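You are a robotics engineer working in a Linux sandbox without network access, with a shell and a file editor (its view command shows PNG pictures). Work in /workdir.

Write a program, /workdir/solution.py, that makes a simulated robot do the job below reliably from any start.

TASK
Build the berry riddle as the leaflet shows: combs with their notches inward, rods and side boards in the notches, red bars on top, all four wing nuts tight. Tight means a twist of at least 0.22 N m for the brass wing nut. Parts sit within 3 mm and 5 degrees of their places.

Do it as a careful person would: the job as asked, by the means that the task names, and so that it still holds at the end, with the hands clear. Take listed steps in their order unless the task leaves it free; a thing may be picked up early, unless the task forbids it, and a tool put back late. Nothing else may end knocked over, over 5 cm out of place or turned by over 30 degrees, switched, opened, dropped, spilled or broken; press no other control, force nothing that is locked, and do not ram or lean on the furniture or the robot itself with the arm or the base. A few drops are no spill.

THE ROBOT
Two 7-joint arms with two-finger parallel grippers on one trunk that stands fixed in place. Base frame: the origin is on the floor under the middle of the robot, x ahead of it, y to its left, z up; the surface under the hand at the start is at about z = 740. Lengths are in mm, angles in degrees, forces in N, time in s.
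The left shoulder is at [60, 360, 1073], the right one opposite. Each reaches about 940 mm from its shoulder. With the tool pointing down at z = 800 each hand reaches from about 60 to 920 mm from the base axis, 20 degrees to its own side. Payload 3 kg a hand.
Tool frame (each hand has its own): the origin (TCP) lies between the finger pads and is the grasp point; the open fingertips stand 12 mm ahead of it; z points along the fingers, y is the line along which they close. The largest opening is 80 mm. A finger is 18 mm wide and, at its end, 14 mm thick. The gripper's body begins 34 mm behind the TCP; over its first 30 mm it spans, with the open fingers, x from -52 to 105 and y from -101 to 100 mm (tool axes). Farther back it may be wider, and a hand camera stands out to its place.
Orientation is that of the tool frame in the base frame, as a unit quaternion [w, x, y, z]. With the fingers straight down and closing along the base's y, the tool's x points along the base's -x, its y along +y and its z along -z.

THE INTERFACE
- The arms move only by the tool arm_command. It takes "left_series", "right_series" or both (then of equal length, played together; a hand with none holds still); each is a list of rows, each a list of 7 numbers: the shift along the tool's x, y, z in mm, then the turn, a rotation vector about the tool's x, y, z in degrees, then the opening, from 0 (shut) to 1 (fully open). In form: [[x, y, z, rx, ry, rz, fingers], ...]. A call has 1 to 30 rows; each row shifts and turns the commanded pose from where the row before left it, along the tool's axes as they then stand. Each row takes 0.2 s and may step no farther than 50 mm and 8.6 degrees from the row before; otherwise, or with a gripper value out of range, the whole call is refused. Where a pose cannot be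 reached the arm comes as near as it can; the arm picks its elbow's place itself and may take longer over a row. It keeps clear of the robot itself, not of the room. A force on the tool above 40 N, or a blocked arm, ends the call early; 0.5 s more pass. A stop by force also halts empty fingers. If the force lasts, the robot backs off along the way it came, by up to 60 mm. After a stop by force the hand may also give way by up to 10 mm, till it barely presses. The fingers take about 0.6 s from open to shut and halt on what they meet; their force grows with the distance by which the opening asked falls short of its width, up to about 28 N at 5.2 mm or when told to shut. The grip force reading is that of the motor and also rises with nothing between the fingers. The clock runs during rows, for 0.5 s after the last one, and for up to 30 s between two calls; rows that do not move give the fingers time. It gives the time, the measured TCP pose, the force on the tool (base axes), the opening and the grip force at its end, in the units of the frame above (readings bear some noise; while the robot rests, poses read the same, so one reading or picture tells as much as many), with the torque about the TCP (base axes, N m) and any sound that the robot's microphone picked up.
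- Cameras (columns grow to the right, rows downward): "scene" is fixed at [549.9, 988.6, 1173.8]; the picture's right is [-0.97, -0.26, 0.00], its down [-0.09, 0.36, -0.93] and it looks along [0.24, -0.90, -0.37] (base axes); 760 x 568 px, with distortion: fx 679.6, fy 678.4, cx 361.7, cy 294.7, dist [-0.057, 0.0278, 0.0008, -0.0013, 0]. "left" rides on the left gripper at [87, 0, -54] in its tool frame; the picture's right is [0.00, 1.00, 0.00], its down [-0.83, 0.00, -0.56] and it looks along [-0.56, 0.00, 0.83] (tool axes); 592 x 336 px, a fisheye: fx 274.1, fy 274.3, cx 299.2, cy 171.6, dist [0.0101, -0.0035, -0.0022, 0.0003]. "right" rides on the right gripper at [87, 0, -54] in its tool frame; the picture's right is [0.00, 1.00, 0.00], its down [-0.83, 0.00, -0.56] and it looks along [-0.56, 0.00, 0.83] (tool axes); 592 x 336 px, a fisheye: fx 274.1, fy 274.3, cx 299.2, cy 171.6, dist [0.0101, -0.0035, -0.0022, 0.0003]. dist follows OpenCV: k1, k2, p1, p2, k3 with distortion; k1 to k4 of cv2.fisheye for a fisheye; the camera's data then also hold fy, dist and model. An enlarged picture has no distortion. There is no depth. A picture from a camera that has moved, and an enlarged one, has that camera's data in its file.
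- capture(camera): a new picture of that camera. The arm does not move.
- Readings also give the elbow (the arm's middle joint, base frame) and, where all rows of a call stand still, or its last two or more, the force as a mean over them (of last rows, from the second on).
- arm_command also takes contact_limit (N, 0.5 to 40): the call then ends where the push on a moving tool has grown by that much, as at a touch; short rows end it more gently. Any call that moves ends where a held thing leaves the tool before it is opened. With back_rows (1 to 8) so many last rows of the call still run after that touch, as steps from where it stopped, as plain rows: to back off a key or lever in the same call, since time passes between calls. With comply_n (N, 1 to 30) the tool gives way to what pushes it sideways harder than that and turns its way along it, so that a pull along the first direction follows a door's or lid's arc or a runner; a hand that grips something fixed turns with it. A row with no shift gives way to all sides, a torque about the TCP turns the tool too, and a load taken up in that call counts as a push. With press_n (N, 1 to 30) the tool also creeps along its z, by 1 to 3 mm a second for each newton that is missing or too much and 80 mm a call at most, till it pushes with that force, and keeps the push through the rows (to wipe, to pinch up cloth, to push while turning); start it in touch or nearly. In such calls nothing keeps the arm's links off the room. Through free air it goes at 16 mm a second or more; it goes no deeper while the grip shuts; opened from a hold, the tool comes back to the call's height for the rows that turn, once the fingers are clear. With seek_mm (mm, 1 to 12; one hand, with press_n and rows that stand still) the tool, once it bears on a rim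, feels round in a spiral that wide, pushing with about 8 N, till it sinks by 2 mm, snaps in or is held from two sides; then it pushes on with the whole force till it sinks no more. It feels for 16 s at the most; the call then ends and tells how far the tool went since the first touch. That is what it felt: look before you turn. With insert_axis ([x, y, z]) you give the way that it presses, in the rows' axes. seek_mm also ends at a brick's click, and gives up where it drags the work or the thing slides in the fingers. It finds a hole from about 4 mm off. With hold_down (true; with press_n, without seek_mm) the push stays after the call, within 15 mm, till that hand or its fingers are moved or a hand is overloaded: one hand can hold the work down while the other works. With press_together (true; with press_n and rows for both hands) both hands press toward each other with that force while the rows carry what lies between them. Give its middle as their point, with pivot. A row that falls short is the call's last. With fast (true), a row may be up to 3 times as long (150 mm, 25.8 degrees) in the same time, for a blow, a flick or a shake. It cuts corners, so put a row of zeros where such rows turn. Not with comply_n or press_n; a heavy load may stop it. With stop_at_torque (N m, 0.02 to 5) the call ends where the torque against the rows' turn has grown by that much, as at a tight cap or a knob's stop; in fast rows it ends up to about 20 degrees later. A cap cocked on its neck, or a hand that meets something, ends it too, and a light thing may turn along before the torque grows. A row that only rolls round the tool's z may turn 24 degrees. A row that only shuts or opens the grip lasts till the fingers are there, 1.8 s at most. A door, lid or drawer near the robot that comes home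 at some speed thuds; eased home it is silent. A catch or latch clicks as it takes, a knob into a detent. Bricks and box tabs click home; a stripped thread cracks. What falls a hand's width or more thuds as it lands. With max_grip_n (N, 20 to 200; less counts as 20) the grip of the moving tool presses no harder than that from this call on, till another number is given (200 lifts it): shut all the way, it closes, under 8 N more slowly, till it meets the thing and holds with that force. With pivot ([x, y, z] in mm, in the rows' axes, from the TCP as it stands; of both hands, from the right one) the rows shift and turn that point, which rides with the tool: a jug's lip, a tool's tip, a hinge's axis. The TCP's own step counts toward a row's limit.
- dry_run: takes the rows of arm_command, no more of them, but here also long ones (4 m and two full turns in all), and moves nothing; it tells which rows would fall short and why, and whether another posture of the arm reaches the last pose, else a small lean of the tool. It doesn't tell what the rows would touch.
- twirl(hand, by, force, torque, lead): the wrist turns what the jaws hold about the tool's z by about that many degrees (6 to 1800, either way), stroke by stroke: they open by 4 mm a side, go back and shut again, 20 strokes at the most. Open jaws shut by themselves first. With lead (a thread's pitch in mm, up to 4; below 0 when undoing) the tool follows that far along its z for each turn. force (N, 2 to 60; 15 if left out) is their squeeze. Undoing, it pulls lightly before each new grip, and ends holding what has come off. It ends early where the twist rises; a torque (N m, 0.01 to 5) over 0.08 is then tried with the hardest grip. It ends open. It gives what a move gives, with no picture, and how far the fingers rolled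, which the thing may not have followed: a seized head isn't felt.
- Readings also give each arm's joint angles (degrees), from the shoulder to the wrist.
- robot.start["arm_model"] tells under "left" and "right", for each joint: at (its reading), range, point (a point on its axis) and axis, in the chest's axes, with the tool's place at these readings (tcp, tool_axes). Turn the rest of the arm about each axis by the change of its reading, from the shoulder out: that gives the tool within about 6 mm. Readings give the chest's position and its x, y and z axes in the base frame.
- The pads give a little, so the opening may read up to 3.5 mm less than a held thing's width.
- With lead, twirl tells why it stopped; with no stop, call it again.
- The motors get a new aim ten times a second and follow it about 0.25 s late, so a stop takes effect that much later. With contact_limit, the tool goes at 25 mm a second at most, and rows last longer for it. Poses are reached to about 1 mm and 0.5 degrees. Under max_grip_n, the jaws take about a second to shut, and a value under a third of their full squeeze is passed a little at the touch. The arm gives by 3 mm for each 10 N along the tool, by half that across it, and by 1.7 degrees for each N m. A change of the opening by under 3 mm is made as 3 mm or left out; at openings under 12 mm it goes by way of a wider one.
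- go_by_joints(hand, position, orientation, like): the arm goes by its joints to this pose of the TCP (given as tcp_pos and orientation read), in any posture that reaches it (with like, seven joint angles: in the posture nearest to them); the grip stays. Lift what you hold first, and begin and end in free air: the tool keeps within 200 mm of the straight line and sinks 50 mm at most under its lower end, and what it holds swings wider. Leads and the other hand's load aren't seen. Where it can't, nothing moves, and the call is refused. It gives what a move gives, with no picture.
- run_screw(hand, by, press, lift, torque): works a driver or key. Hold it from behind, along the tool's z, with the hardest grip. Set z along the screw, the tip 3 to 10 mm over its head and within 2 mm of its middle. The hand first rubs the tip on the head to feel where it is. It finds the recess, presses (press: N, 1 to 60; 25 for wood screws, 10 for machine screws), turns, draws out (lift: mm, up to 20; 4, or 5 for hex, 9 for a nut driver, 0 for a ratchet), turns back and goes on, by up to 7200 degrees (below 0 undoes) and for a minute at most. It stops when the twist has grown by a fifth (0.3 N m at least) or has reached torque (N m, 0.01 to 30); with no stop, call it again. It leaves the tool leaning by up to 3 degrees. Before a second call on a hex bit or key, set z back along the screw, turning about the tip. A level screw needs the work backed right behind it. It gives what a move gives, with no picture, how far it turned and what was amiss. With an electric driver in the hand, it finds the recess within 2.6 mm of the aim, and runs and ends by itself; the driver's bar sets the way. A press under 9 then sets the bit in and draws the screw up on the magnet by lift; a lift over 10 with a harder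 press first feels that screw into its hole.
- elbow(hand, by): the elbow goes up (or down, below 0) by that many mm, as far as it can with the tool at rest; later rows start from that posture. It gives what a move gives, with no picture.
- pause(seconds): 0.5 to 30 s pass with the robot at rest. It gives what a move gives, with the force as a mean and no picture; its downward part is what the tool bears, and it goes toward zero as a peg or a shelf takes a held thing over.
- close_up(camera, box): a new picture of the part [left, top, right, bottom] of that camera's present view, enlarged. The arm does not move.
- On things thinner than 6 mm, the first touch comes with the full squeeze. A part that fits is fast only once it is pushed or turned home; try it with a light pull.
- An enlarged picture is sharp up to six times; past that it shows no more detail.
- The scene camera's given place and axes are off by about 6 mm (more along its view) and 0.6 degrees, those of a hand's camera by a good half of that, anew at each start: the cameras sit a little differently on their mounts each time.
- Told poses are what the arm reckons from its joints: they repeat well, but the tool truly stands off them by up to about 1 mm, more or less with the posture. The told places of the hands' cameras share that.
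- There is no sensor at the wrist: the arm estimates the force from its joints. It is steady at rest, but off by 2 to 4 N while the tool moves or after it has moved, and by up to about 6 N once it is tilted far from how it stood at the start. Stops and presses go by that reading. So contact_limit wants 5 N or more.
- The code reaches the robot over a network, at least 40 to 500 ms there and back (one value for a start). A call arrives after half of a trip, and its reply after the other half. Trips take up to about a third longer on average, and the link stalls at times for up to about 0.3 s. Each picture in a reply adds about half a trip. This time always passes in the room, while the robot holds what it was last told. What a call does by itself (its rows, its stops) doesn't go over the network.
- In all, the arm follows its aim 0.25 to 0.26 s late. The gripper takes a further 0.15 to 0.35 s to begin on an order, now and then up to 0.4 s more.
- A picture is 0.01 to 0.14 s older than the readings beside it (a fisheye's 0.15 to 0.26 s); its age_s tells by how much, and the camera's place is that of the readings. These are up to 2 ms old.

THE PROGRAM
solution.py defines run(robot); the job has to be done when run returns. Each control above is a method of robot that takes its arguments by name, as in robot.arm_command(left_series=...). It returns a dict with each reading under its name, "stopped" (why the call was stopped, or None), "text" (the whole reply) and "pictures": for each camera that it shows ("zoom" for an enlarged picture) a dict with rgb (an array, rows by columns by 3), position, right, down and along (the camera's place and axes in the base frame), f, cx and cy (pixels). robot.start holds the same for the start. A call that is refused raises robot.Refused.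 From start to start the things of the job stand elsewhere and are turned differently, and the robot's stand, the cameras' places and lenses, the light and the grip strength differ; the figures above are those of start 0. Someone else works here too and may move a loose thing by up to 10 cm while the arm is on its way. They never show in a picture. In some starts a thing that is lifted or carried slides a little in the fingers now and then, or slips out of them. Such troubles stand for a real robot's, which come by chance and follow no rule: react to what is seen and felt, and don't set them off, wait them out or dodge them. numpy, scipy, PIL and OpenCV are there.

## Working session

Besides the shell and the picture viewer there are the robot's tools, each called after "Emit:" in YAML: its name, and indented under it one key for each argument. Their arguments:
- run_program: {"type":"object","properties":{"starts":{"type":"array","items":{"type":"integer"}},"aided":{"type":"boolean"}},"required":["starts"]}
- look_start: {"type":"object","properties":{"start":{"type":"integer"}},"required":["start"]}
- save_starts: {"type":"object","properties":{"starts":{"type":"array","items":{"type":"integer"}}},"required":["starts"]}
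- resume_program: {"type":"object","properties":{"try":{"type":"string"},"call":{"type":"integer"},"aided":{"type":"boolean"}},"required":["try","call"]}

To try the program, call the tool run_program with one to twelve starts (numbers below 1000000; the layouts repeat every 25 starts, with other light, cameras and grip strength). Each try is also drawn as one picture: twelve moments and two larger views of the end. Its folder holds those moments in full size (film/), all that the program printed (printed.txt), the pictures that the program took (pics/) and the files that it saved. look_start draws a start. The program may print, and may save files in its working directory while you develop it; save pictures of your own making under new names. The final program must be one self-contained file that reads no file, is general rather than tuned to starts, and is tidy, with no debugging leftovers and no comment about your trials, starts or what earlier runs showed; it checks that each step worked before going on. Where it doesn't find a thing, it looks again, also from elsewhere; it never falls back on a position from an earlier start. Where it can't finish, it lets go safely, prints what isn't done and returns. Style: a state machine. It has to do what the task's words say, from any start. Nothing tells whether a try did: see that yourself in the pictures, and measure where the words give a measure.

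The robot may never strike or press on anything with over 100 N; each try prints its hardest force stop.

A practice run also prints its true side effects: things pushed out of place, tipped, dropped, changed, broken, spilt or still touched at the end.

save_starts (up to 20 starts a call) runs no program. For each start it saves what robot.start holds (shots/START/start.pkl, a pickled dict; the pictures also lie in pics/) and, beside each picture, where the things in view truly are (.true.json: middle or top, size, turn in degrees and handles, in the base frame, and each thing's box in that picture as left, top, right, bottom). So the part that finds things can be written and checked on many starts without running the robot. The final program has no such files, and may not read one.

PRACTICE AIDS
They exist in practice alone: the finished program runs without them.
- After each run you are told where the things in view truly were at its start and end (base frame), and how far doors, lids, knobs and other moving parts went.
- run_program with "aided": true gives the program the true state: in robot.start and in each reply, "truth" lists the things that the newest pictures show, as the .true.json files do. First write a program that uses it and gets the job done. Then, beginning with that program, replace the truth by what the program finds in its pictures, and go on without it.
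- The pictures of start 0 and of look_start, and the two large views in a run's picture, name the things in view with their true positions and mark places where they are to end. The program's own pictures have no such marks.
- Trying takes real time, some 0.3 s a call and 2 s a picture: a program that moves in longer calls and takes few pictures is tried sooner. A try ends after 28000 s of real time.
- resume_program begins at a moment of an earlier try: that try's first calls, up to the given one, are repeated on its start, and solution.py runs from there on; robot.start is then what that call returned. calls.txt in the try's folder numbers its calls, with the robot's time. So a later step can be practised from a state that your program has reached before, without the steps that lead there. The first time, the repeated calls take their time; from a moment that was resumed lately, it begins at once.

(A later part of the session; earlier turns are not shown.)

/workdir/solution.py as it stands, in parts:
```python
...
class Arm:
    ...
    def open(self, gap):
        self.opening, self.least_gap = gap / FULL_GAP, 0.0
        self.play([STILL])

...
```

```bash
cd /workdir && cat src/00_head.py src/60_plan.py
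```

```text
"""Builds the berry riddle."""
import collections
import contextlib
import dataclasses
import enum
import functools
import itertools
import math

import cv2
import numpy as np
from scipy import ndimage
from scipy.spatial import KDTree
from scipy.spatial.transform import Rotation


# ---------------------------------------------------------------- planning

@dataclasses.dataclass
class Grip:
    width: float        # between the pads
    heights: tuple      # of the TCP over the pivot
    offsets: tuple      # of the TCP from the part's middle toward the camera; the first is the best
    pitches: tuple = (0,)
    turns: tuple = (0,)
    cost: float = 0.0   # a grip that costs is only for moving a part on the table
    rolls: tuple = (0,)  # of the part, when it lies right for this grip
    pivot: float = 0.0  # the height in the part's frame about which it is rolled

    def ways(self):
        return itertools.product([self], self.rolls, (0, 180), self.turns, self.offsets, self.pitches, self.heights)

    def grasp(self, roll, turn, off, pitch, height):
        """The tool in the part's frame. A pitched tool keeps its pads over the same point, and its tips as high."""
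        sin, cos = math.sin(math.radians(pitch)), math.cos(math.radians(pitch))
        tool = tool_pose(8 * sin - off, 0, height - 12.2 * (1 - cos) + 6 * abs(sin), 0, pitch)
        return shift(z=self.pivot) @ spin(x=-roll) @ spin(z=turn) @ tool


STRAY_OFFSETS = (45, 55, 35, 65, 20, 0, -20, -45, -65, 80)
GRIPS = {
    COMB: [Grip(24, (15, 20.5), (34, 25.5, 42.5, 51, 17, 0, -17, -34, -42.5, -51, 59.5, 76, -76), (0, 12, -10)),
           Grip(20, (5, 10), STRAY_OFFSETS, (0, -10, 12), cost=25, rolls=(90, -90), pivot=10),
           Grip(24, (5, 10), STRAY_OFFSETS, (0, -10, 12), cost=25, rolls=(180,), pivot=10)],
    BAR: [Grip(24, (17, 20.5), (34, 25, 42, 12, 0, 50, -12, -25, -36, -45, 60, 78, -60, -78), (0, 12, -10)),
          Grip(26, (5, 10, 16), STRAY_OFFSETS, (0, -10, 12), cost=25, rolls=(90, -90), pivot=13),
          Grip(24, (6, 16), STRAY_OFFSETS, (0, -10, 12), cost=25, pivot=13)],
    ROD: [Grip(12, (8.2,), (38, 30, 46, 22, 54, 62, 76, 90), (0, -10)),
          Grip(12, (8.2, 10.2), STRAY_OFFSETS, (0, -10, 12), cost=25),
          Grip(12, (8.2,), (100, 112, 119, 124, -100, -112, -119, -124), cost=60)],
    BOARD: [Grip(8, (33.5, 37), (38, 30, 46, 22, 54, 12, 0, 70, 85)),
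            Grip(38, (7, 9.2, 11), STRAY_OFFSETS, (0, -10, 12), cost=25, rolls=(90, -90), pivot=19),
            Grip(8, (15, 21), STRAY_OFFSETS, (0, -10, 12), cost=25, rolls=(0, 180), pivot=19)],
    NUT: [Grip(16.5, (13.6,), (0,), (0, -10, 12, -15, 30, 44), (0, -22, 22)),
          Grip(16.5, (16.5,), (0,), (0, -10, 12, -15, 30), (0, -22, 22), cost=25),
          Grip(35.8, (18,), (0,), (0, -15, 25, 44), (90, 77, 103), cost=25),
          Grip(35.8, (5.5, 7.2, 8.8), (0,), (0, -15, -24, 25, 40, 48), (90,), cost=25,
               rolls=(60, -60, 90, -90, 122, -122, 150, -150, 180), pivot=15),
          Grip(19.5, (6, 8, 10, 12), (0,), (0, -10, 12), cost=60, rolls=(60, -60, 90, -90, 122, -122), pivot=8)],
}
WALL_GRIP = Grip(14, (BASE_TOP - 3,), (0, -8, -16, 5), (0, -6, -12, 15))
ORDER = (COMB, ROD, BOARD, BAR, NUT)
ENTRY = {COMB: STUD_TOP - BASE_TOP, BAR: STUD_TOP - BASE_TOP - COMB_HEIGHT, ROD: COMB_HEIGHT - NOTCH_FLOOR,
         BOARD: COMB_HEIGHT - NOTCH_FLOOR, NUT: STUD_TOP - BASE_TOP - COMB_HEIGHT - BAR_HEIGHT}
WAYS_ROUND = {COMB: (0,), BAR: (0, 180), ROD: (0, 180), BOARD: (0, 180), NUT: tuple(range(0, 360, 30))}
PLAY = np.array([1.3, 1.3, 0, 0, 0, 0.7])   # of a part in its seat
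RELEASE_GAP = 8.0
LEAST_ROOM = 1.2


@dataclasses.dataclass(eq=False)
class Seat:
    shape: Shape
    place: np.ndarray   # in the base's frame
    part: Part = None
    tight: bool = False


def make_seats():
    """The places of the parts, in the order of the leaflet. Every other rod goes first, to leave the fingers room."""
    floor, top = BASE_TOP + NOTCH_FLOOR, BASE_TOP + COMB_HEIGHT
    return ([Seat(COMB, flat_pose(STUD_X * s, 0, BASE_TOP, 90 * s)) for s in (-1, 1)]
            + [Seat(ROD, shift(0, y, floor + ROD_RADIUS)) for y in ROD_NOTCHES[::2] + ROD_NOTCHES[1::2]]
            + [Seat(BOARD, shift(0, y, floor)) for y in BOARD_NOTCHES]
            + [Seat(BAR, flat_pose(STUD_X * s, 0, top, 90 * s)) for s in (-1, 1)]
            + [Seat(NUT, shift(x, y, top + BAR_HEIGHT)) for x, y in STUD_PLACES])


@dataclasses.dataclass
class Move:
    """How a part gets to a seat, or to a place on the table."""
    cost: float
    arm: Arm
    part: Part
    grasp: np.ndarray   # the tool in the part's frame
    grip: Grip
    gap: float          # of the open fingers
    roll: float = 0.0   # with which the part is set down
    goal: np.ndarray = None
    seat: Seat = None
    short: float = 0.0  # how far above its seat the part has to be let go
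    onward: "Move" = None  # the move of the other hand, which takes the part over

    @property
    def tool(self):
        """Where the hand takes hold. The fingers shut level, and square a part that leans."""
        return unrolled(self.part.pose @ self.grasp)

    @property
    def lifted(self):
        """Where the hand has the part clear of everything, even if it slopes."""
        return at_height(self.tool, TRAVEL_Z + 130 * abs(self.part.pose[2, 0]))


class Room:
    """How far the hand, at some pose, stays from a set of points and from the table."""

    def __init__(self, tool, points):
        points = apply(inverse(tool), points[points[:, 2] > tool[2, 3] - 22])
        x, y, z = np.abs(points.T)
        self.beside_fingers = points[(x < 18) & (y < 70)]
        self.body = box_distance(points[(points[:, 2] < -26) & (x < 115) & (y < 112)], HAND).min(initial=8)
        if min(apply(tool, corners(HAND))[:, 2].min() - 8, apply(tool, [[5, 0, 12.2], [-5, 0, 12.2]])[:, 2].min()) < TABLE_Z + 0.5:
            self.body = -1

    def at(self, gap):
        return min(self.body, box_distance(self.beside_fingers, finger_boxes(gap)).min(initial=8))


def centred(held, grasp):
    """A part's pose in the tool's frame once the fingers have pushed it to their middle and squared it."""
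    miss = difference(grasp, inverse(held))
    return inverse(grasp @ offset(miss * [1, 0, 1, 0, 1, 0]))


def within_play(place, pose):
    return place @ offset(np.clip(difference(place, pose), -PLAY, PLAY))


def around(points, pose, radius):
    return points[np.linalg.norm(points[:, :2] - pose[:2, 3], axis=1) < radius]


def apart(a, b):
    return box_distance(apply(inverse(a.pose), b.points), a.shape.boxes).min()


class Bench:
    """What is known of the table, and the planning of moves on it."""

    def __init__(self, arms):
        self.arms, self.seats = arms, make_seats()
        self.base, self.loose = None, []
        self.site = None               # where the base is to stand while the riddle is built
        self.free = None               # the cells on which nothing fixed stands
        self.fixed = np.zeros((0, 3))  # points of the rack and the leaflet

    @property
    def built(self):
        return [self.base] + [seat.part for seat in self.seats if seat.part]

    @property
    def riddle(self):
        """The built parts that sit squarely on the base."""
        return [part for part in self.built if part.shape is not NUT]

    @property
    def parts(self):
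        return self.built + self.loose

    def others(self, part):
        return [other for other in self.parts if other is not part]

    def neighbours(self, parts):
        return [other for other in self.loose if other not in parts and any(apart(part, other) < 40 for part in parts)]

    def solids(self, but=None):
        return [other.solid for other in self.others(but)]

    def points(self, parts):
        return np.concatenate([self.fixed] + [part.points for part in parts])

    def set_base(self, pose):
        change, self.base.pose = pose @ inverse(self.base.pose), pose
        for part in self.built[1:]:
            part.pose = change @ part.pose

    def build_in(self, part, seat):
        self.loose.remove(part)
        seat.part = part

    def take_note(self, parts):
        """Adds parts that have been found; one of them may lie in its seat."""
        for part in parts:
            self.loose.append(part)
            for seat in self.open_seats():
                place = self.place_of(seat, part.pose)
                if seat.shape is part.shape and not seat.part and (np.abs(difference(place, part.pose)) < [4, 2.5, 2.5, 180, 1, 2]).all():
                    if part.shape is ROD or tilt_of(part.pose) < 4:
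                        self.build_in(part, seat)
                        part.pose = within_play(place, part.pose)

    def seat_of(self, part):
        return next(seat for seat in self.seats if seat.part is part)

    def place_of(self, seat, like=None):
        """Where a seat is now, turned the way round that is most like a pose. Rods and boards go by the combs."""
        pose = self.base.pose @ seat.place
        position, yaw = pose[:3, 3], yaw_of(pose)
        if seat.shape in (ROD, BOARD):
            notches = [apply(comb.part.pose @ inverse(comb.place) @ seat.place, [np.sign(comb.place[0, 3]) * STUD_X, 0, 0])
                       for comb in self.seats[:2]]
            position[:2], yaw = np.mean(notches, axis=0)[:2], math.degrees(math.atan2(*(notches[1] - notches[0])[1::-1]))
        way = 0 if like is None else min(WAYS_ROUND[seat.shape], key=lambda way: abs(wrap(yaw + way - yaw_of(like))))
        return flat_pose(*position, yaw + way)

    def open_combs(self):
        """The combs on the base, as long as no bar covers them."""
        covered = any(seat.part for seat in self.seats if seat.shape is BAR)
        return [seat.part for seat in self.seats[:2] if seat.part and not covered]

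    def open_seats(self):
        """The seats of the leaflet's steps so far, but for those that a later part covers."""
        filled = {seat.shape for seat in self.seats if seat.part}
        due = [seat.shape for seat in self.next_seats()]
        shapes = [shape for shape, cover in ((COMB, ROD), (ROD, BAR), (BOARD, BAR), (BAR, NUT)) if cover not in filled]
        return [seat for seat in self.seats if seat.shape in shapes and (seat.shape in filled or seat.shape in due)]

    def take_in(self, survey):
        clutter = survey.clutter(self.parts)
        self.free = survey.table & ~clutter & ~survey.leaflet
        wall = survey.leaflet & ~ndimage.binary_erosion(survey.leaflet)
        self.fixed = np.concatenate([GRID[clutter] + CLUTTER_HEIGHT * Z]
                                    + [GRID[wall][::3] + height * Z for height in range(10, 200, 20)])

    def next_seats(self):
        """The empty seats of the leaflet's present step."""
        empty = [seat for seat in self.seats if not seat.part]
        return [seat for seat in empty if seat.shape is empty[0].shape][:1 if empty and empty[0].shape is ROD else None]

    def missing(self):
        """How many of the parts of each shape are not accounted for."""
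        lacking = collections.Counter(seat.shape for seat in self.seats if not seat.part)
        return lacking - collections.Counter(part.shape for part in self.loose)

    def built_before(self, shape):
        """The riddle on its site, as it will be when the parts of this shape are due."""
        return [Part(BASE, self.site)] + [Part(seat.shape, self.site @ seat.place) for seat in self.seats
                                          if ORDER.index(seat.shape) < ORDER.index(shape)]

    def picks(self, part, points, any_grip=False):
        """The ways to take hold of a part, the best first."""
        own, points, found = part.points, around(points, part.pose, 260), []
        grips = [grip for grip in GRIPS[part.shape] if any_grip or part.astray or not grip.cost or part.shape is NUT]
        for grip, roll, flip, turn, off, pitch, height in (way for grip in grips for way in grip.ways()):
            if abs(wrap(roll_of(part.pose) - roll)) > (50 if roll == 0 or part.shape is not NUT else 20):
                continue
            move = Move(0, None, part, grip.grasp(roll, flip + turn, off, pitch, height), grip, 0, roll)
            tool, lifted = move.tool, move.lifted
            slacks = [min(arm.slack(tool), arm.slack(lifted)) for arm in self.arms]
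            if max(slacks) < 4 or (pitch and Room(tool, own).body < 3):
                continue
            room, width = Room(tool, points), grip.width + 36 * abs((part.pose @ move.grasp)[2, 1])
            space, margin = max((min(room.at(width + 2 * margin), margin), margin) for margin in (1.5, 2, 3, 4.5, 6))
            if space < LEAST_ROOM:
                continue
            cost = (grip.cost + 0.25 * abs(off - grip.offsets[0]) + 0.6 * abs(pitch) + 0.4 * abs(turn - grip.turns[0])
                    + abs(height - grip.heights[0]) + 40 / space + width - grip.width)
            found += [dataclasses.replace(move, cost=cost + 60 / slack, arm=arm, gap=width + 2 * margin)
                      for arm, slack in zip(self.arms, slacks) if slack >= 4]
        return sorted(found, key=lambda move: move.cost)

    def put(self, move, goal, points, seat=None):
        """The move with this goal, if the hand can get there."""
        shape, tool = move.part.shape, goal @ move.grasp
        slack = min(move.arm.slack(tool), move.arm.slack(at_height(tool, TRAVEL_Z + 45)))
        if slack < 4:
            return None
        cost = move.cost + 60 / slack + abs(move.arm.roll(tool) - move.arm.roll(move.tool)) / 40
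        for short in (0, 11.5, 13) if seat and shape is ROD else (0,):
            space = Room(raised(tool, short), points).at(move.grip.width + RELEASE_GAP)
            if space >= LEAST_ROOM:
                return dataclasses.replace(move, cost=cost + 10 / space + 3 * short, goal=goal, seat=seat, short=short)
        return None

    def suits(self, move, seat, tool):
        """Whether the grasp allows the work at the seat."""
        if move.grip.cost:
            return False
        if seat.shape is NUT:
            return tool[2, 2] < -0.95 and move.arm.slack(tool_pose(*tool[:2, 3], TRAVEL_Z)) > 15
        return abs(move.grasp[0, 3]) < 56

    def into(self, picks, seat, base, points):
        """The best of the picks by which the part can be put into a seat."""
        best = None
        for move in picks:
            if best and move.cost > best.cost:
                break
            for way in WAYS_ROUND[seat.shape]:
                goal = base @ seat.place @ spin(z=way)
                option = self.suits(move, seat, goal @ move.grasp) and self.put(move, goal, points, seat)
                if option and (not best or option.cost < best.cost):
                    best = option
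        return best

    def plan_build(self, seats):
        """The best direct move of a loose part into one of these seats."""
        moves = []
        for part in self.loose:
            if part.shape is seats[0].shape:
                points = self.points(self.others(part))
                picks = self.picks(part, points)
                moves += [self.into(picks, seat, self.base.pose, points) for seat in seats]
        return min(filter(None, moves), key=lambda move: move.cost, default=None)

    def serves(self, part, seat, others):
        """Whether a part can be taken from where it lies to a seat, when its turn has come."""
        later = [other for other in others if ORDER.index(other.shape) >= ORDER.index(part.shape)]
        points = self.points(self.built_before(part.shape) + later)
        return self.into(self.picks(part, points)[:30], seat, self.site, points) is not None

    def hinders(self, part, others):
        """Whether a part would keep the hand from one of the others that is due before it."""
        for other in others:
            if ORDER.index(other.shape) < ORDER.index(part.shape) and len(around(other.points, part.pose, 150)):
                rest = [each for each in others if each is not other]
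                if apart(part, other) < 45 and not self.picks(other, self.points(rest + [part])):
                    return True
        return False

    def free_spots(self, part, keep_clear):
        """Poses on the table with room round them, first the roomy ones that are near and not at the table's edge."""
        shape, free = part.shape, self.free.copy()
        for other in [*self.others(part), *keep_clear]:
            if other.shape is BASE:
                cv2.fillConvexPoly(free.view(np.uint8), cv2.convexHull(np.c_[cells(other.points)[::-1]].astype(np.int32)), 0)
            free[cells(other.points)] = False
        space, edge = ndimage.distance_transform_edt(free) * CELL, GRID[self.free, 0].min()
        outline, spots = shape.skin[shape.skin[:, 2] < shape.skin[:, 2].min() + 4][::3], []
        for place in GRID[::5, ::6][space[::5, ::6] > 20]:
            for yaw in range(0, 180, 30 if shape is NUT else 90):
                pose = flat_pose(*place[:2], TABLE_Z + ROD_RADIUS * (shape is ROD), yaw)
                points = apply(pose, outline)
                least = space[cells(points)].min()
                if least > 15 and distance(pose, part.pose) > 25:
                    way = distance(pose, part.pose) + 0.5 * distance(pose, self.site)
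                    spots.append((way + 6 * max(0, 40 - least) + 50 * max(0, 25 - least) + 3 * max(0, edge + 90 - place[0]), pose))
        return [pose for _, pose in sorted(spots, key=lambda spot: spot[0])]

    def plan_park(self, part, seat=None, keep_clear=(), picks=None):
        """A move to a free place on the table; if a seat is given, to one from which the part can go there."""
        shape, points = part.shape, self.points(self.others(part))
        picks = self.picks(part, points, any_grip=True) if picks is None else picks
        loose = [other for other in self.loose if other is not part]
        picks = [move for arm in self.arms for move in [move for move in picks if move.arm is arm][:6]]
        stretch = 0 if shape is NUT else 60
        builders = [arm for arm in self.arms if not seat or arm.slack(tool_pose(*(self.site @ seat.place)[:2, 3], TRAVEL_Z)) > -stretch]
        tried, effort = [], 0
        for place in self.free_spots(part, keep_clear) if picks else []:
            tool = tool_pose(*place[:3, 3])
            if (not any(arm.slack(tool) > -stretch for arm in builders) or not any(move.arm.slack(tool) > -stretch for move in picks)
                    or shape is not NUT and any(alike(place, other) for other in tried[-300:])):
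                continue
            tried.append(place)
            near = around(points, place, 215)
            moves = [self.put(move, shape.lying(place @ spin(z=way), move.roll), near) for move in picks for way in (0, 180)]
            move = min(filter(None, moves), key=lambda move: move.cost, default=None)
            if move:
                parked, effort = Part(shape, shape.lying(move.goal, 0)), effort + (1 if shape is NUT else 5)
                if not seat or move.roll or self.serves(parked, seat, loose) and not self.hinders(parked, loose):
                    return move
            if effort > 400:
                break
        return None

    def plan_righting(self, part):
        """A toppled nut is turned by the wrist as far as the table allows; a longer part takes both hands."""
        picks = [move for move in self.picks(part, self.points(self.others(part))) if move.roll]
        if part.shape is not NUT:
            return next(filter(None, map(self.plan_hand_over, picks[:12])), None)
        roll, turned = roll_of(part.pose), []
        for move, turn in itertools.product(picks, (100, 90, 82, 74, 66)):
            rest = roll - np.clip(roll, -turn, turn)
            if Room(NUT.lying(part.pose, rest) @ move.grasp, np.zeros((0, 3))).body > 0:
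                turned.append(dataclasses.replace(move, roll=rest, cost=move.cost + 2 * abs(rest)))
        return self.plan_park(part, picks=sorted(turned, key=lambda move: move.cost))

    def plan_hand_over(self, move):
        """The other hand takes the far end, from a quarter turn nearer to the part's top, and sets it down."""
        taker = next(arm for arm in self.arms if arm is not move.arm)
        roll, turn = move.roll - math.copysign(90, move.roll), 0 if move.grasp[0, 0] > 0 else 180
        grip = next(grip for grip in GRIPS[move.part.shape] if roll in grip.rolls)
        for off in (45, 55, 65):
            grasp = grip.grasp(roll, turn, off, 0, grip.heights[0])
            if box_distance(apply(inverse(grasp) @ move.grasp, skin(HAND, 10)), HAND).min() > 7:
                onward = self.plan_park(move.part, picks=[Move(0, taker, move.part, grasp, grip, grip.width + 16, roll)])
                return onward and dataclasses.replace(move, onward=onward)
        return None

    def seats_by_need(self, part):
        """The empty seats of this part's kind, first those that the fewest of the other loose parts can go to."""
        rest = [other for other in self.loose if other is not part and other.shape is part.shape]
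        seats = [seat for seat in self.seats if seat.shape is part.shape and not seat.part]
        if part.shape is not NUT:
            return seats[:1]
        return sorted(seats, key=lambda seat: sum(self.serves(other, seat, []) for other in rest))

    def base_sweep(self, site):
        """The base along its way to a site; it turns toward the end, when it has left its neighbours."""
        start, way = self.base.pose, []
        for share in np.linspace(0, 1, 13):
            turn = wrap(yaw_of(site) - yaw_of(start)) * share ** 2
            way.append(Part(BASE, flat_pose(*(start[:2, 3] + share * (site[:2, 3] - start[:2, 3])), start[2, 3], yaw_of(start) + turn)))
        return way

    def in_the_way(self, site):
        """The loose parts that the base would touch on its way to a site, and whether it would touch the rack."""
        outline = np.array([box(-130, 130, -96, 96, -20, 100)])
        backs = [inverse(base.pose) for base in self.base_sweep(site)]

        def touched(points):
            gaps = [box_distance(apply(back, points), outline).min(initial=99) for back in backs]
            return min(gaps) < min(6.0, gaps[0] - 1.0) or gaps[0] < -4

        return [part for part in self.loose if touched(part.points)], touched(self.fixed)

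    def choose_site(self):
        """Near the table's edge, in the middle, where each arm reaches the studs on its side."""
        x = GRID[self.free & (np.abs(GRID[..., 1]) < 150), 0].min() + 96 + 13
        yaw = 90 + 180 * round((yaw_of(self.base.pose) - 90) / 180)

        def trouble(site):
            parts, rack = self.in_the_way(site)
            return 100 * rack + 3 * len(parts) + abs(site[1, 3]) / 30

        self.site = min((flat_pose(x, y, TABLE_Z, yaw) for y in range(-50, 51, 5)), key=trouble)

    def cramped_nuts(self):
        """The nuts that would be hard to get at once the riddle stands on its site."""
        points = self.points(self.built_before(NUT) + [Part(NUT, self.site @ seat.place) for seat in self.seats[-4:]])
        return [part for part in self.loose if part.shape is NUT and len(self.picks(part, points)) < 8]

    def site_away_from(self, parts):
        """The site near by that best lets the hand get at one of these parts, which lie too close to the riddle."""
        def room(part, step):
            riddle = [Part(built.shape, step @ built.pose) for built in self.built]
            return len(self.picks(part, self.points(riddle + [other for other in self.loose if other is not part])))

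        parts, options = [part for part in parts if room(part, shift()) < 3], []
        for x, y in itertools.product((0, 30), [side * by for side in (-1, 1) for by in (12, 24, 40, 60, 100, 150, 200, 260)]):
            site = shift(x, y) @ self.base.pose
            tools = [tool_pose(*apply(site, (*stud, 0))[:2], TRAVEL_Z) for stud in STUD_PLACES]
            if all(any(arm.slack(tool) > 15 for arm in self.arms) for tool in tools) and not any(self.in_the_way(site)):
                options += [(min(room(part, shift(x, y)), 20) - x / 3 - abs(y) / 40, site) for part in parts]
        worth, site = max(options, key=lambda option: option[0], default=(0, None))
        return site if worth > 0 else None

    def plan_drag(self, site):
        """A hold on the base's near wall or, where the build is in the way of that, on a comb or a bar."""
        base, moves = self.base, []
        wall = shift(y=-89 * np.sign(base.pose[0, 1]))
        holds = [(abs(off) / 4 + abs(pitch) / 2, wall @ spin(z=flip) @ tool_pose(-off, 0, height, 0, pitch), WALL_GRIP, 28)
                 for _, _, flip, _, off, pitch, height in WALL_GRIP.ways()]
        points = self.points(self.others(base))
        holds = [(cost + 20 / space, grasp, grip, gap) for cost, grasp, grip, gap in holds
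                 if (space := min(Room(base.pose @ grasp, points).at(gap), Room(base.pose @ grasp, base.points).body)) > 3]
        holds += [(50 + move.cost, inverse(base.pose) @ move.tool, move.grip, move.gap) for part in self.built
                  if part.shape in (COMB, BAR) for move in self.picks(part, self.points(self.others(part)))]
        for arm, (cost, grasp, grip, gap) in itertools.product(self.arms, holds):
            slack = min(arm.slack(pose @ grasp) for pose in (base.pose, site, raised(base.pose, TRAVEL_Z - TABLE_Z)))
            if slack > 2:
                moves.append(Move(cost + 60 / slack, arm, base, grasp, grip, gap, goal=site))
        return min(moves, key=lambda move: move.cost, default=None)
```

```bash
cd /workdir && cat src/10_geometry.py src/20_shapes.py src/45_search.py
```

```text
# ---------------------------------------------------------------- geometry

X, Y, Z = np.eye(3)


def frame(position=(0, 0, 0), turn=None):
    """A rigid pose as a 4 x 4 matrix."""
    pose = np.eye(4)
    pose[:3, 3] = position
    if turn is not None:
        pose[:3, :3] = turn
    return pose


def rotation(vector):
    """The matrix of a rotation vector in degrees."""
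    return cv2.Rodrigues(np.radians(np.array(vector, float)))[0]


def rotation_vector(turn):
    return Rotation.from_matrix(turn[:3, :3]).as_rotvec(degrees=True)


def shift(x=0.0, y=0.0, z=0.0):
    return frame((x, y, z))


def spin(x=0.0, y=0.0, z=0.0):
    return frame(turn=rotation((x, y, z)))


def offset(six):
    """A pose from three shifts and a rotation vector."""
    return frame(six[:3], rotation(six[3:]))


def difference(a, b):
    """Shift and rotation vector that lead from pose a to pose b, in the axes of a."""
    step = inverse(a) @ b
    return np.r_[step[:3, 3], rotation_vector(step)]


def inverse(pose):
    return frame(-pose[:3, :3].T @ pose[:3, 3], pose[:3, :3].T)


def apply(pose, points):
    return np.asarray(points, float) @ pose[:3, :3].T + pose[:3, 3]


def flat_pose(x, y, z, yaw):
    return frame((x, y, z), rotation((0, 0, yaw)))


def raised(pose, by):
    return shift(z=by) @ pose


def at_height(pose, z):
    return raised(pose, z - pose[2, 3])


def unrolled(pose):
    """The pose turned about its x axis till its y axis is level."""
    across = unit(np.cross(Z, pose[:3, 0]))
    across *= math.copysign(1, across @ pose[:3, 1])
    return frame(pose[:3, 3], np.c_[pose[:3, 0], across, np.cross(pose[:3, 0], across)])


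def roll_of(pose):
    return math.degrees(math.atan2(pose[2, 1], pose[2, 2]))


def yaw_of(pose):
    return math.degrees(math.atan2(pose[1, 0], pose[0, 0]))


def tilt_of(pose):
    return math.degrees(math.acos(np.clip(pose[2, 2], -1, 1)))


def wrap(angle, period=360.0):
    return (angle + period / 2) % period - period / 2


def unit(vector):
    vector = np.asarray(vector, float)
    return vector / np.maximum(np.linalg.norm(vector, axis=-1, keepdims=True), 1e-9)


def distance(a, b):
    """Distance between the origins of two poses."""
    return float(np.linalg.norm(a[:3, 3] - b[:3, 3]))


def box(x0, x1, y0, y1, z0, z1):
    return np.array([[min(x0, x1), min(y0, y1), min(z0, z1)], [max(x0, x1), max(y0, y1), max(z0, z1)]], float)


def corners(boxes):
    """The eight corners of a box, or of each of several."""
    boxes = np.reshape(boxes, (-1, 2, 3))
    return np.concatenate([boxes[:, ends, [0, 1, 2]] for ends in itertools.product((0, 1), repeat=3)])


def skin(boxes, spacing):
    """Points on the outer faces of a set of boxes."""
    points = []
    for low, high in boxes:
        lines = [np.linspace(a, b, 1 + math.ceil((b - a) / spacing)) for a, b in zip(low, high)]
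        points.append(np.stack(np.meshgrid(*lines), -1).reshape(-1, 3))
    points = np.unique(np.concatenate(points).round(2), axis=0)
    return points[box_distance(points, boxes) > -0.1]


def rays_blocked(eye, points, boxes):
    """Which of the sight lines from the eye to the points pass through a box."""
    step = points - eye
    step = 1 / np.where(np.abs(step) < 1e-9, 1e-9, step)[:, None]
    low, high = (boxes[:, 0] - eye) * step, (boxes[:, 1] - eye) * step
    enter, leave = np.minimum(low, high).max(2), np.maximum(low, high).min(2)
    return ((enter < leave) & (enter < 1) & (leave > 0)).any(1)


def box_distance(points, boxes):
    """Distance from each point to the nearest box, below zero inside one."""
    x, y, z = (np.maximum(boxes[:, 0, i, None] - points[:, i], points[:, i] - boxes[:, 1, i, None]) for i in range(3))
    outside = np.sqrt(np.maximum(x, 0) ** 2 + np.maximum(y, 0) ** 2 + np.maximum(z, 0) ** 2)
    return (outside + np.minimum(np.maximum(np.maximum(x, y), z), 0)).min(0)


# ---------------------------------------------------------------- the parts
# Each part's frame lies in the middle of its underside (a rod's on its axis), x along it, z up.

TABLE_Z, RACK_HEIGHT = 740.0, 12.0
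BASE_TOP, STUD_TOP = 32.0, 90.0
STUD_X, STUD_Y, STUD_RADIUS = 118.0, 83.0, 3.0
STUD_PLACES = [(STUD_X * s, STUD_Y * t) for s in (-1, 1) for t in (-1, 1)]
COMB_HEIGHT, BAR_HEIGHT, HOLE_RADIUS = 20.0, 26.0, 4.0
NOTCH_FLOOR, NOTCH_BACK = 8.0, -6.0
ROD_SPACING = 17.0
ROD_NOTCHES = [ROD_SPACING * i for i in range(-3, 4)]
BOARD_NOTCHES = [-66.0, 66.0]
ROD_NOTCH_HALF, BOARD_NOTCH_HALF = 6.5, 4.5
ROD_HALF, ROD_RADIUS = 123.5, 6.0
BOARD_HEIGHT, TENON_HEIGHT = 38.0, 12.0
HUB_RADIUS, HUB_HEIGHT, BORE_RADIUS = 8.25, 10.0, 3.3


class Shape:
    """The edges that a camera sees of a part, and the boxes that fill it."""

    def __init__(self, name, colour, spacing, creases=True):
        self.name, self.colour, self.spacing, self.creases = name, colour, spacing, creases
        self.edges = np.zeros((0, 4, 3))   # point, tangent and the normals of the two faces
        self.rounds = np.zeros((0, 7))     # point on a cylinder's axis, the axis, the radius
        self.boxes = np.zeros((0, 2, 3))
        self.cores = np.zeros((0, 2, 3))   # what hides the part's own edges

    def skin(self):
        return skin(self.boxes, 6.0)

    def spine(self):
        """Points along the middle of the shape, from end to end."""
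        low, high = self.skin.min(0), self.skin.max(0)
        return (low + high) / 2 + np.outer(np.linspace(low[0], high[0], 21), X)

    def rolled(self, roll):
        """A turn about the spine."""
        return shift(*self.spine[10]) @ spin(x=roll) @ shift(*-self.spine[10])

    def lying(self, place, roll):
        """The pose on the table at a place, rolled over by so much."""
        pose = flat_pose(*place[:3, 3], yaw_of(place)) @ self.rolled(roll)
        return raised(pose, TABLE_Z - apply(pose, self.skin)[:, 2].min())

    def along(self, a, b):
        a, b = np.array(a, float), np.array(b, float)
        count = max(2, round(np.linalg.norm(b - a) / self.spacing))
        return a + np.outer((np.arange(count) + 1) / (count + 1), b - a), unit(b - a)

    def add_edges(self, *columns):
        self.edges = np.concatenate([self.edges, np.stack(np.broadcast_arrays(*columns), axis=1)])

    def line(self, a, b, face, other_face):
        self.add_edges(*self.along(a, b), unit(face), unit(other_face))

    def ring(self, centre, face, radius, inner=False, count=28):
        angle = np.linspace(0, 2 * np.pi, count, endpoint=False)
        u = unit(np.cross(face, Y + 0.1 * X))
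        out = np.outer(np.cos(angle), u) + np.outer(np.sin(angle), np.cross(face, u))
        self.add_edges(centre + radius * out, np.cross(face, out), face, face if inner else out)

    def cylinder(self, a, b, radius):
        points, axis = self.along(a, b)
        self.rounds = np.concatenate([self.rounds, [[*p, *axis, radius] for p in points]])

    def solid(self, block, core=None):
        self.boxes = np.concatenate([self.boxes, [block]])
        core = block + [[0.35], [-0.35]] if core is None else core
        self.cores = np.concatenate([self.cores, [core]])

    def block_edges(self, block, skip=()):
        """The twelve edges of a box, but for those between the pairs of faces in skip."""
        for i, j, k in ((0, 1, 2), (0, 2, 1), (1, 2, 0)):
            for side_i in (0, 1):
                for side_j in (0, 1):
                    if "-+"[side_i] + "xyz"[i] + "-+"[side_j] + "xyz"[j] in skip:
                        continue
                    ends = block.copy()
                    ends[:, i], ends[:, j] = block[side_i, i], block[side_j, j]
                    self.line(*ends, np.eye(3)[i] * (2 * side_i - 1), np.eye(3)[j] * (2 * side_j - 1))

    def outline(self, eye):
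        """Points and tangents of the edges that face the eye, and for those on the outline the way out."""
        points, tangents, face, other = self.edges.transpose(1, 0, 2)
        sight = unit(eye - points)
        a, b = (face * sight).sum(1), (other * sight).sum(1)
        outward = (face + other) * (np.minimum(a, b) < 0)[:, None]
        keep = np.maximum(a, b) > 0.08 if self.creases else a * b < 0
        found = [(points[keep], tangents[keep], outward[keep])]
        centres, axes, radius = self.rounds[:, :3], self.rounds[:, 3:6], self.rounds[:, 6:]
        to_eye = eye - centres
        to_eye -= axes * (to_eye * axes).sum(1, keepdims=True)
        cos = np.minimum(radius / np.maximum(np.linalg.norm(to_eye, axis=1, keepdims=True), 1e-6), 1)
        for side in (-1, 1):
            out = unit(to_eye) * cos + side * np.cross(axes, unit(to_eye)) * np.sqrt(1 - cos ** 2)
            keep = cos[:, 0] < 0.7
            found.append(((centres + radius * out)[keep], axes[keep], out[keep]))
        points, tangents, outward = (np.concatenate(column) for column in zip(*found))
        seen = ~rays_blocked(eye, points, self.cores)
        return points[seen], tangents[seen], outward[seen]


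def make_studs(places, name="stud", colour=None, spacing=0.7):
    shape = Shape(name, colour, spacing)
    for x, y in places:
        shape.cylinder((x, y, BASE_TOP + 2), (x, y, STUD_TOP - 1), STUD_RADIUS)
        shape.ring((x, y, STUD_TOP), Z, 2.0, inner=True)
        shape.solid(box(x - 3, x + 3, y - 3, y + 3, BASE_TOP, STUD_TOP),
                    box(x - 1.8, x + 1.8, y - 1.8, y + 1.8, BASE_TOP, STUD_TOP - 1.5))
    return shape


def make_base():
    shape = make_studs(STUD_PLACES, "base", "wood", 3.0)
    shape.block_edges(box(-130, 130, -96, 96, 4, BASE_TOP))
    for s in (-1, 1):
        shape.solid(box(106 * s, 130 * s, -96, 96, 0, BASE_TOP))
        shape.solid(box(-107, 107, 82 * s, 96 * s, 0, BASE_TOP))
        shape.line((106 * s, -82, BASE_TOP), (106 * s, 82, BASE_TOP), Z, -s * X)
        shape.line((-106, 82 * s, BASE_TOP), (106, 82 * s, BASE_TOP), Z, -s * Y)
    shape.solid(box(-128, 128, -94, 94, 0, 3))
    return shape


def make_bar():
    shape = Shape("bar", "red", 2.0)
    shape.solid(box(-96, 96, -12, 12, 0, BAR_HEIGHT))
    shape.block_edges(shape.boxes[0])
    for s in (-1, 1):
        shape.ring((STUD_Y * s, 0, BAR_HEIGHT), Z, HOLE_RADIUS, inner=True)
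    return shape


def make_comb():
    """The notches open toward +y."""
    shape = Shape("comb", "brown", 2.0)
    top = COMB_HEIGHT
    shape.block_edges(box(-96, 96, -12, 12, 0, top), skip=("+y+z",))
    shape.solid(box(-96, 96, -12, 12, 0, NOTCH_FLOOR))
    shape.solid(box(-96, 96, -12, NOTCH_BACK, 0, top))
    notches = sorted([(x - ROD_NOTCH_HALF, x + ROD_NOTCH_HALF) for x in ROD_NOTCHES]
                     + [(x - BOARD_NOTCH_HALF, x + BOARD_NOTCH_HALF) for x in BOARD_NOTCHES])
    for a, b in notches:
        shape.line((a, NOTCH_BACK, top), (b, NOTCH_BACK, top), Z, Y)
        shape.line((a, 12, NOTCH_FLOOR), (b, 12, NOTCH_FLOOR), Z, Y)
        shape.line((a, NOTCH_BACK, top), (a, 12, top), Z, X)
        shape.line((b, NOTCH_BACK, top), (b, 12, top), Z, -X)
    for a, b in np.reshape([-96, *np.ravel(notches), 96], (-1, 2)):
        shape.solid(box(a, b, -12, 12, 0, top))
        shape.line((a, 12, top), (b, 12, top), Z, Y)
    for s in (-1, 1):
        shape.ring((STUD_Y * s, 0, top), Z, HOLE_RADIUS, inner=True)
    return shape


def make_rod():
    shape = Shape("rod", "wood", 1.5, creases=False)
    shape.cylinder((1 - ROD_HALF, 0, 0), (ROD_HALF - 1, 0, 0), ROD_RADIUS)
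    shape.solid(box(-ROD_HALF, ROD_HALF, -6, 6, -6, 6), box(-123, 123, -3.8, 3.8, -3.8, 3.8))
    for s in (-1, 1):
        shape.ring((ROD_HALF * s, 0, 0), s * X, ROD_RADIUS - 1.2, count=56)
    return shape


def make_board():
    shape = Shape("board", "wood", 1.5)
    profile = [(ROD_HALF, 0), (ROD_HALF, TENON_HEIGHT), (105.25, TENON_HEIGHT), (105.25, BOARD_HEIGHT)]
    profile += [(-x, z) for x, z in profile[::-1]]
    corners = np.array([(x, 0, z) for x, z in profile], float)
    faces = [unit(np.cross(Y, b - a)) for a, b in zip(corners, np.roll(corners, -1, 0))]
    for i, face in enumerate(faces):
        for s in (-1, 1):
            shape.line(corners[i] + 4 * s * Y, corners[(i + 1) % len(corners)] + 4 * s * Y, face, s * Y)
        if np.cross(faces[i - 1], face) @ Y < -0.5:
            for _ in range(3):
                shape.line(corners[i] - 4 * Y, corners[i] + 4 * Y, faces[i - 1], face)
    shape.solid(box(-ROD_HALF, ROD_HALF, -4, 4, 0, TENON_HEIGHT))
    shape.solid(box(-105.25, 105.25, -4, 4, 0, BOARD_HEIGHT))
    return shape


def make_nut():
    shape = Shape("nut", "brass", 1.0)
    shape.ring((0, 0, HUB_HEIGHT), Z, HUB_RADIUS)
    shape.ring((0, 0, HUB_HEIGHT), Z, BORE_RADIUS, inner=True)
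    shape.ring((0, 0, 0), -Z, HUB_RADIUS)
    shape.cylinder((0, 0, 0), (0, 0, HUB_HEIGHT), HUB_RADIUS)
    shape.solid(box(-8.2, 8.2, -8.2, 8.2, 0, HUB_HEIGHT), box(-5.6, 5.6, -5.6, 5.6, 0.3, HUB_HEIGHT - 0.3))
    for s in (-1, 1):
        wing = [(9, 3), (17.6, 13), (17.9, 16), (16.6, 19), (14, 20), (11, 20), (8.5, 18.5), (6, 11)]
        for (xa, za), (xb, zb) in zip(wing, wing[1:]):
            for t in (-1, 1):
                shape.line((xa * s, 1.8 * t, za), (xb * s, 1.8 * t, zb), ((zb - za) * s, 0, xa - xb), t * Y)
        shape.solid(box(6 * s, 18 * s, -2, 2, 3, 20), box(9 * s, 16 * s, -1.6, 1.6, 12, 18.3))
        shape.solid(box(6 * s, 12 * s, -2, 2, 3, 12), box(7 * s, 11.5 * s, -1.6, 1.6, 6.6, 12))
    return shape


def finger_boxes(gap):
    """In the tool's frame."""
    blocks = np.array([box(-9, 9, 0, 14.2, -7, 12.2), box(-9, 9, 6, 17.5, -11, -7), box(-9, 9, 8, 20.5, -15, -11),
                       box(-11, 11, 11, 27, -34, -15)]) + gap / 2 * Y
    return np.concatenate([blocks, blocks[:, ::-1] * -Y + blocks * (X + Z)])


# The gripper's body, the camera and the wrist, in the tool's frame.
HAND = np.array([box(-23, 23, -101, 101, -62, -34), box(-35, 35, -103, 103, -140, -62), box(-52, -20, -18, 18, -95, -46),
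                 box(30, 72, -6, 6, -95, -58), box(68, 106, -14, 14, -82, -36), box(-65, 65, -65, 65, -330, -140)])
BASE, BAR, COMB, ROD, BOARD, NUT = make_base(), make_bar(), make_comb(), make_rod(), make_board(), make_nut()
STUD = make_studs([(0, 0)])


# ---------------------------------------------------------------- finding a part that has fallen

STRAY_HEIGHTS = np.arange(3.0, 112.0, 2.5)
STRAY_REACH = {BAR: [14, 9, 9, 16, 3, 3], COMB: [14, 9, 9, 16, 3, 3], BOARD: [18, 9, 9, 16, 3, 3], ROD: [20, 9, 9, 0, 3, 3],
               NUT: [7, 7, 7, 18, 18, 18]}


def doubled(directions):
    """Directions at twice their angles, so that opposite ones are the same."""
    x, y = directions[..., 0], directions[..., 1]
    return unit(np.stack([x * x - y * y, 2 * x * y], -1))


class Search:
    """Looks for one part, lying in any way, by the edges beside its colour that none of the known parts accounts for."""

    def __init__(self, views, shape, known, table):
        self.views, self.shape, self.known, self.table = views, shape, known, table
        self.solids = [part.solid for part in known]
        self.masks, self.fields = zip(*map(self.strange_edges, views))

    def strange_edges(self, view):
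        """Their pixels, and for every pixel the doubled normal of the nearest one, which fades with the distance."""
        colours = cv2.GaussianBlur(view.lab, (0, 0), 0.8) * np.float32([0.6, 1, 1])
        across, down = (cv2.Sobel(colours, -1, i, 1 - i) for i in (1, 0))
        normals = unit(np.dstack([(across ** 2 - down ** 2).sum(2), 2 * (across * down).sum(2)]))
        mask = cv2.Canny((10 * across).astype(np.int16), (10 * down).astype(np.int16), 60, 140, L2gradient=True) > 0
        mask &= ndimage.binary_dilation(view.colours[self.shape.colour], iterations=2) & ~cover(view, view.screens, 2)
        mask[mask] = self.table[cells(view.at_height(np.argwhere(mask)[:, ::-1], TABLE_Z))]
        scans = [Scan(view, part.shape, part.pose, [other.solid for other in self.known if other is not part]) for part in self.known]
        expected = KDTree(np.concatenate([np.c_[scan.pixels, 6 * doubled(scan.normals)] for scan in scans]))
        mask[mask] = expected.query(np.c_[np.argwhere(mask)[:, ::-1], 6 * normals[mask]])[0] > 4
        apart, nearest = ndimage.distance_transform_edt(~mask, return_indices=True)
        return mask, (normals[tuple(nearest)] * np.exp(-apart ** 2 / 6)[..., None]).astype(np.float32)

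    def evidence(self, lines):
        """For each of the points of each line, how well the views that see it show a strange edge along the line."""
        total, count = 0.0, 0.5
        for view, field in zip(self.views, self.fields):
            pixels = view.project(lines.reshape(-1, 3))[0].reshape(*lines.shape[:2], 2)
            inside = ((pixels > 0) & (pixels < view.size)).all(2)
            agreement = -(sample(field, pixels) * doubled(pixels[:, -1:] - pixels[:, :1])).sum(2)
            total, count = total + inside * np.maximum(agreement, 0) ** 2, count + inside
        return total / count

    def long_edges(self):
        """Poses along straight edges of the part's length, as (score, pose); the other views tell how high each end lies."""
        reach, found = self.shape.spine[-1, 0], []
        for view, mask in zip(self.views, self.masks):
            strokes = cv2.HoughLinesP(mask.astype(np.uint8), 1, math.radians(0.5), 25, minLineLength=45, maxLineGap=30)
            for stroke in sorted([] if strokes is None else strokes.reshape(-1, 2, 2), key=lambda ends: -math.dist(*ends))[:30]:
                ends = [view.at_height(pixel[None], TABLE_Z + STRAY_HEIGHTS) for pixel in stroke]
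                a, b = (np.reshape(points, (-1, 3)) for points in np.broadcast_arrays(ends[0][:, None], ends[1][None]))
                lying = np.abs(unit(b - a)[:, 2]) < 0.6
                a, b = a[lying], b[lying]
                best = np.argmax(self.evidence(np.linspace(a, b, 24, axis=1)).mean(1))
                axis = unit(b[best] - a[best])
                line = (a[best] + b[best]) / 2 + np.outer(np.arange(-2 * reach, 2 * reach, 2.0), axis)
                scores = ndimage.uniform_filter1d(self.evidence(line[None])[0], int(reach), mode="constant")
                pose = unrolled(frame(line[np.argmax(scores)], np.c_[axis, np.cross(Z, axis), Z]))
                found.append((scores.max(), pose))
        return found

    def knots(self):
        """Places where the views agree on a knot of edges, as (score, pose)."""
        blurred = [cv2.GaussianBlur(mask.astype(np.float32), (0, 0), 8) for mask in self.masks]
        heights = STRAY_HEIGHTS[2::3]
        scores = np.dstack([np.sort([from_above(view, image, height) for view, image in zip(self.views, blurred)], axis=0)[1]
                            for height in heights])
        peaks = np.argwhere((scores > 0.02) & (scores >= ndimage.maximum_filter(scores, (15, 15, 99))))
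        return [(scores[i, j, k], shift(*GRID[i, j] + heights[k] * Z)) for i, j, k in peaks]

    def guesses(self, pose):
        """The ways that the part might lie with an edge along this pose, or a nut with its middle at it."""
        shape, middle = self.shape, self.shape.spine[10]
        if shape is NUT:
            return [pose @ spin(z=yaw) @ spin(x=roll) @ shift(*-middle) for roll in (0, 60, *TOPPLED[NUT]) for yaw in range(0, 360, 30)]
        if shape is ROD:
            return [pose @ shift(y=side) for side in (-5, 5)]
        if shape is BOARD:   # its upper edge in one view is easily matched with its lower one in another
            edges = np.outer(np.linspace(0, BOARD_HEIGHT, 4), Z)
        else:
            edges = np.array([[0, y, z] for y in (-12, 12) for z in (0, 2 * middle[2])])
        poses = [pose @ spin(x=roll) @ shift(*-edge) for roll in range(0, 180 if shape is BAR else 360, 30) for edge in edges]
        return [pose for pose in poses if has_room(Part(shape, raised(pose, 5)), [])]

    def score(self, found):
        """The fit's support, less where its edges are not strange ones or its faces not of its colour."""
        shown = [(sample(field, scan.pixels[:, None])[:, 0] * doubled(scan.normals)).sum(1) > 0.5
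                 for view, field in zip(self.views, self.fields) for scan in scans_of([view], self.shape, found.pose, self.solids)]
        part = Part(self.shape, found.pose)
        if found.points < 60 or not has_room(part, self.known) or not rests(part, self.known):
            return 0.0
        share = colour_share(self.views, self.shape.colour, (self.shape.cores, found.pose), []) or 0.0
        return found.support * min(1.0, np.concatenate(shown).mean() / 0.45) * min(1.0, share / 0.6)

    def find(self):
        """A list with the part, if it is seen."""
        tried, best = [], None
        for _, pose in sorted(self.knots() if self.shape is NUT else self.long_edges(), key=lambda place: -place[0]):
            if len(tried) < 5 and self.table[cells(pose[:3, 3])] and not any(alike(pose, other) for other in tried):
                tried.append(pose)
                fits = [fit(self.views, self.shape, guess, STRAY_REACH[self.shape], others=self.solids) for guess in self.guesses(pose)]
                best = max(filter(None, [best, *fits]), key=self.score, default=None)
                if best and self.score(best) > 0.85:
                    break
        if not best:
            return []
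        for flipped in [best.pose @ spin(z=way) @ self.shape.rolled(roll) for roll in (0, 180) for way in (0, 180)]:
            best = max(best, locate(self.views, self.shape, flipped, STRAY_REACH[self.shape], self.solids), key=self.score)
        return [Part(self.shape, upright(self.shape, best.pose))] if self.score(best) > 0.6 else []
```

```bash
cd /workdir && cat dev/build.sh && dev/build.sh dev/debug.py && python3 -c "
import ast;ast.parse(open('solution.py').read())" && ./py dev/plansim.py 3 9 2>&1 | tail -4 | cut -c1-300; df -h /workdir | tail -1
```

```text
#!/bin/bash
# build.sh [extra files] : solution.py = src/* + extras
cd /workdir; cat src/*.py "$@" > solution.py; python3 -m py_compile solution.py && wc -l solution.py
2453 solution.py
3 n15; y0; nut r (620,-196,30); bd r (700,-280,-90); bd l (610,284,-90); drag c15; nut:r o2 p-15 g12 c34 t7
9 n15; y0; bd r (660,-424,-90); bd r (600,-292,-90); drag c3; relay nut r (680,-220,30); nut:r o1 p-10 g12 c30 t6
/dev/vda        252G   20G   62G  24% /
```

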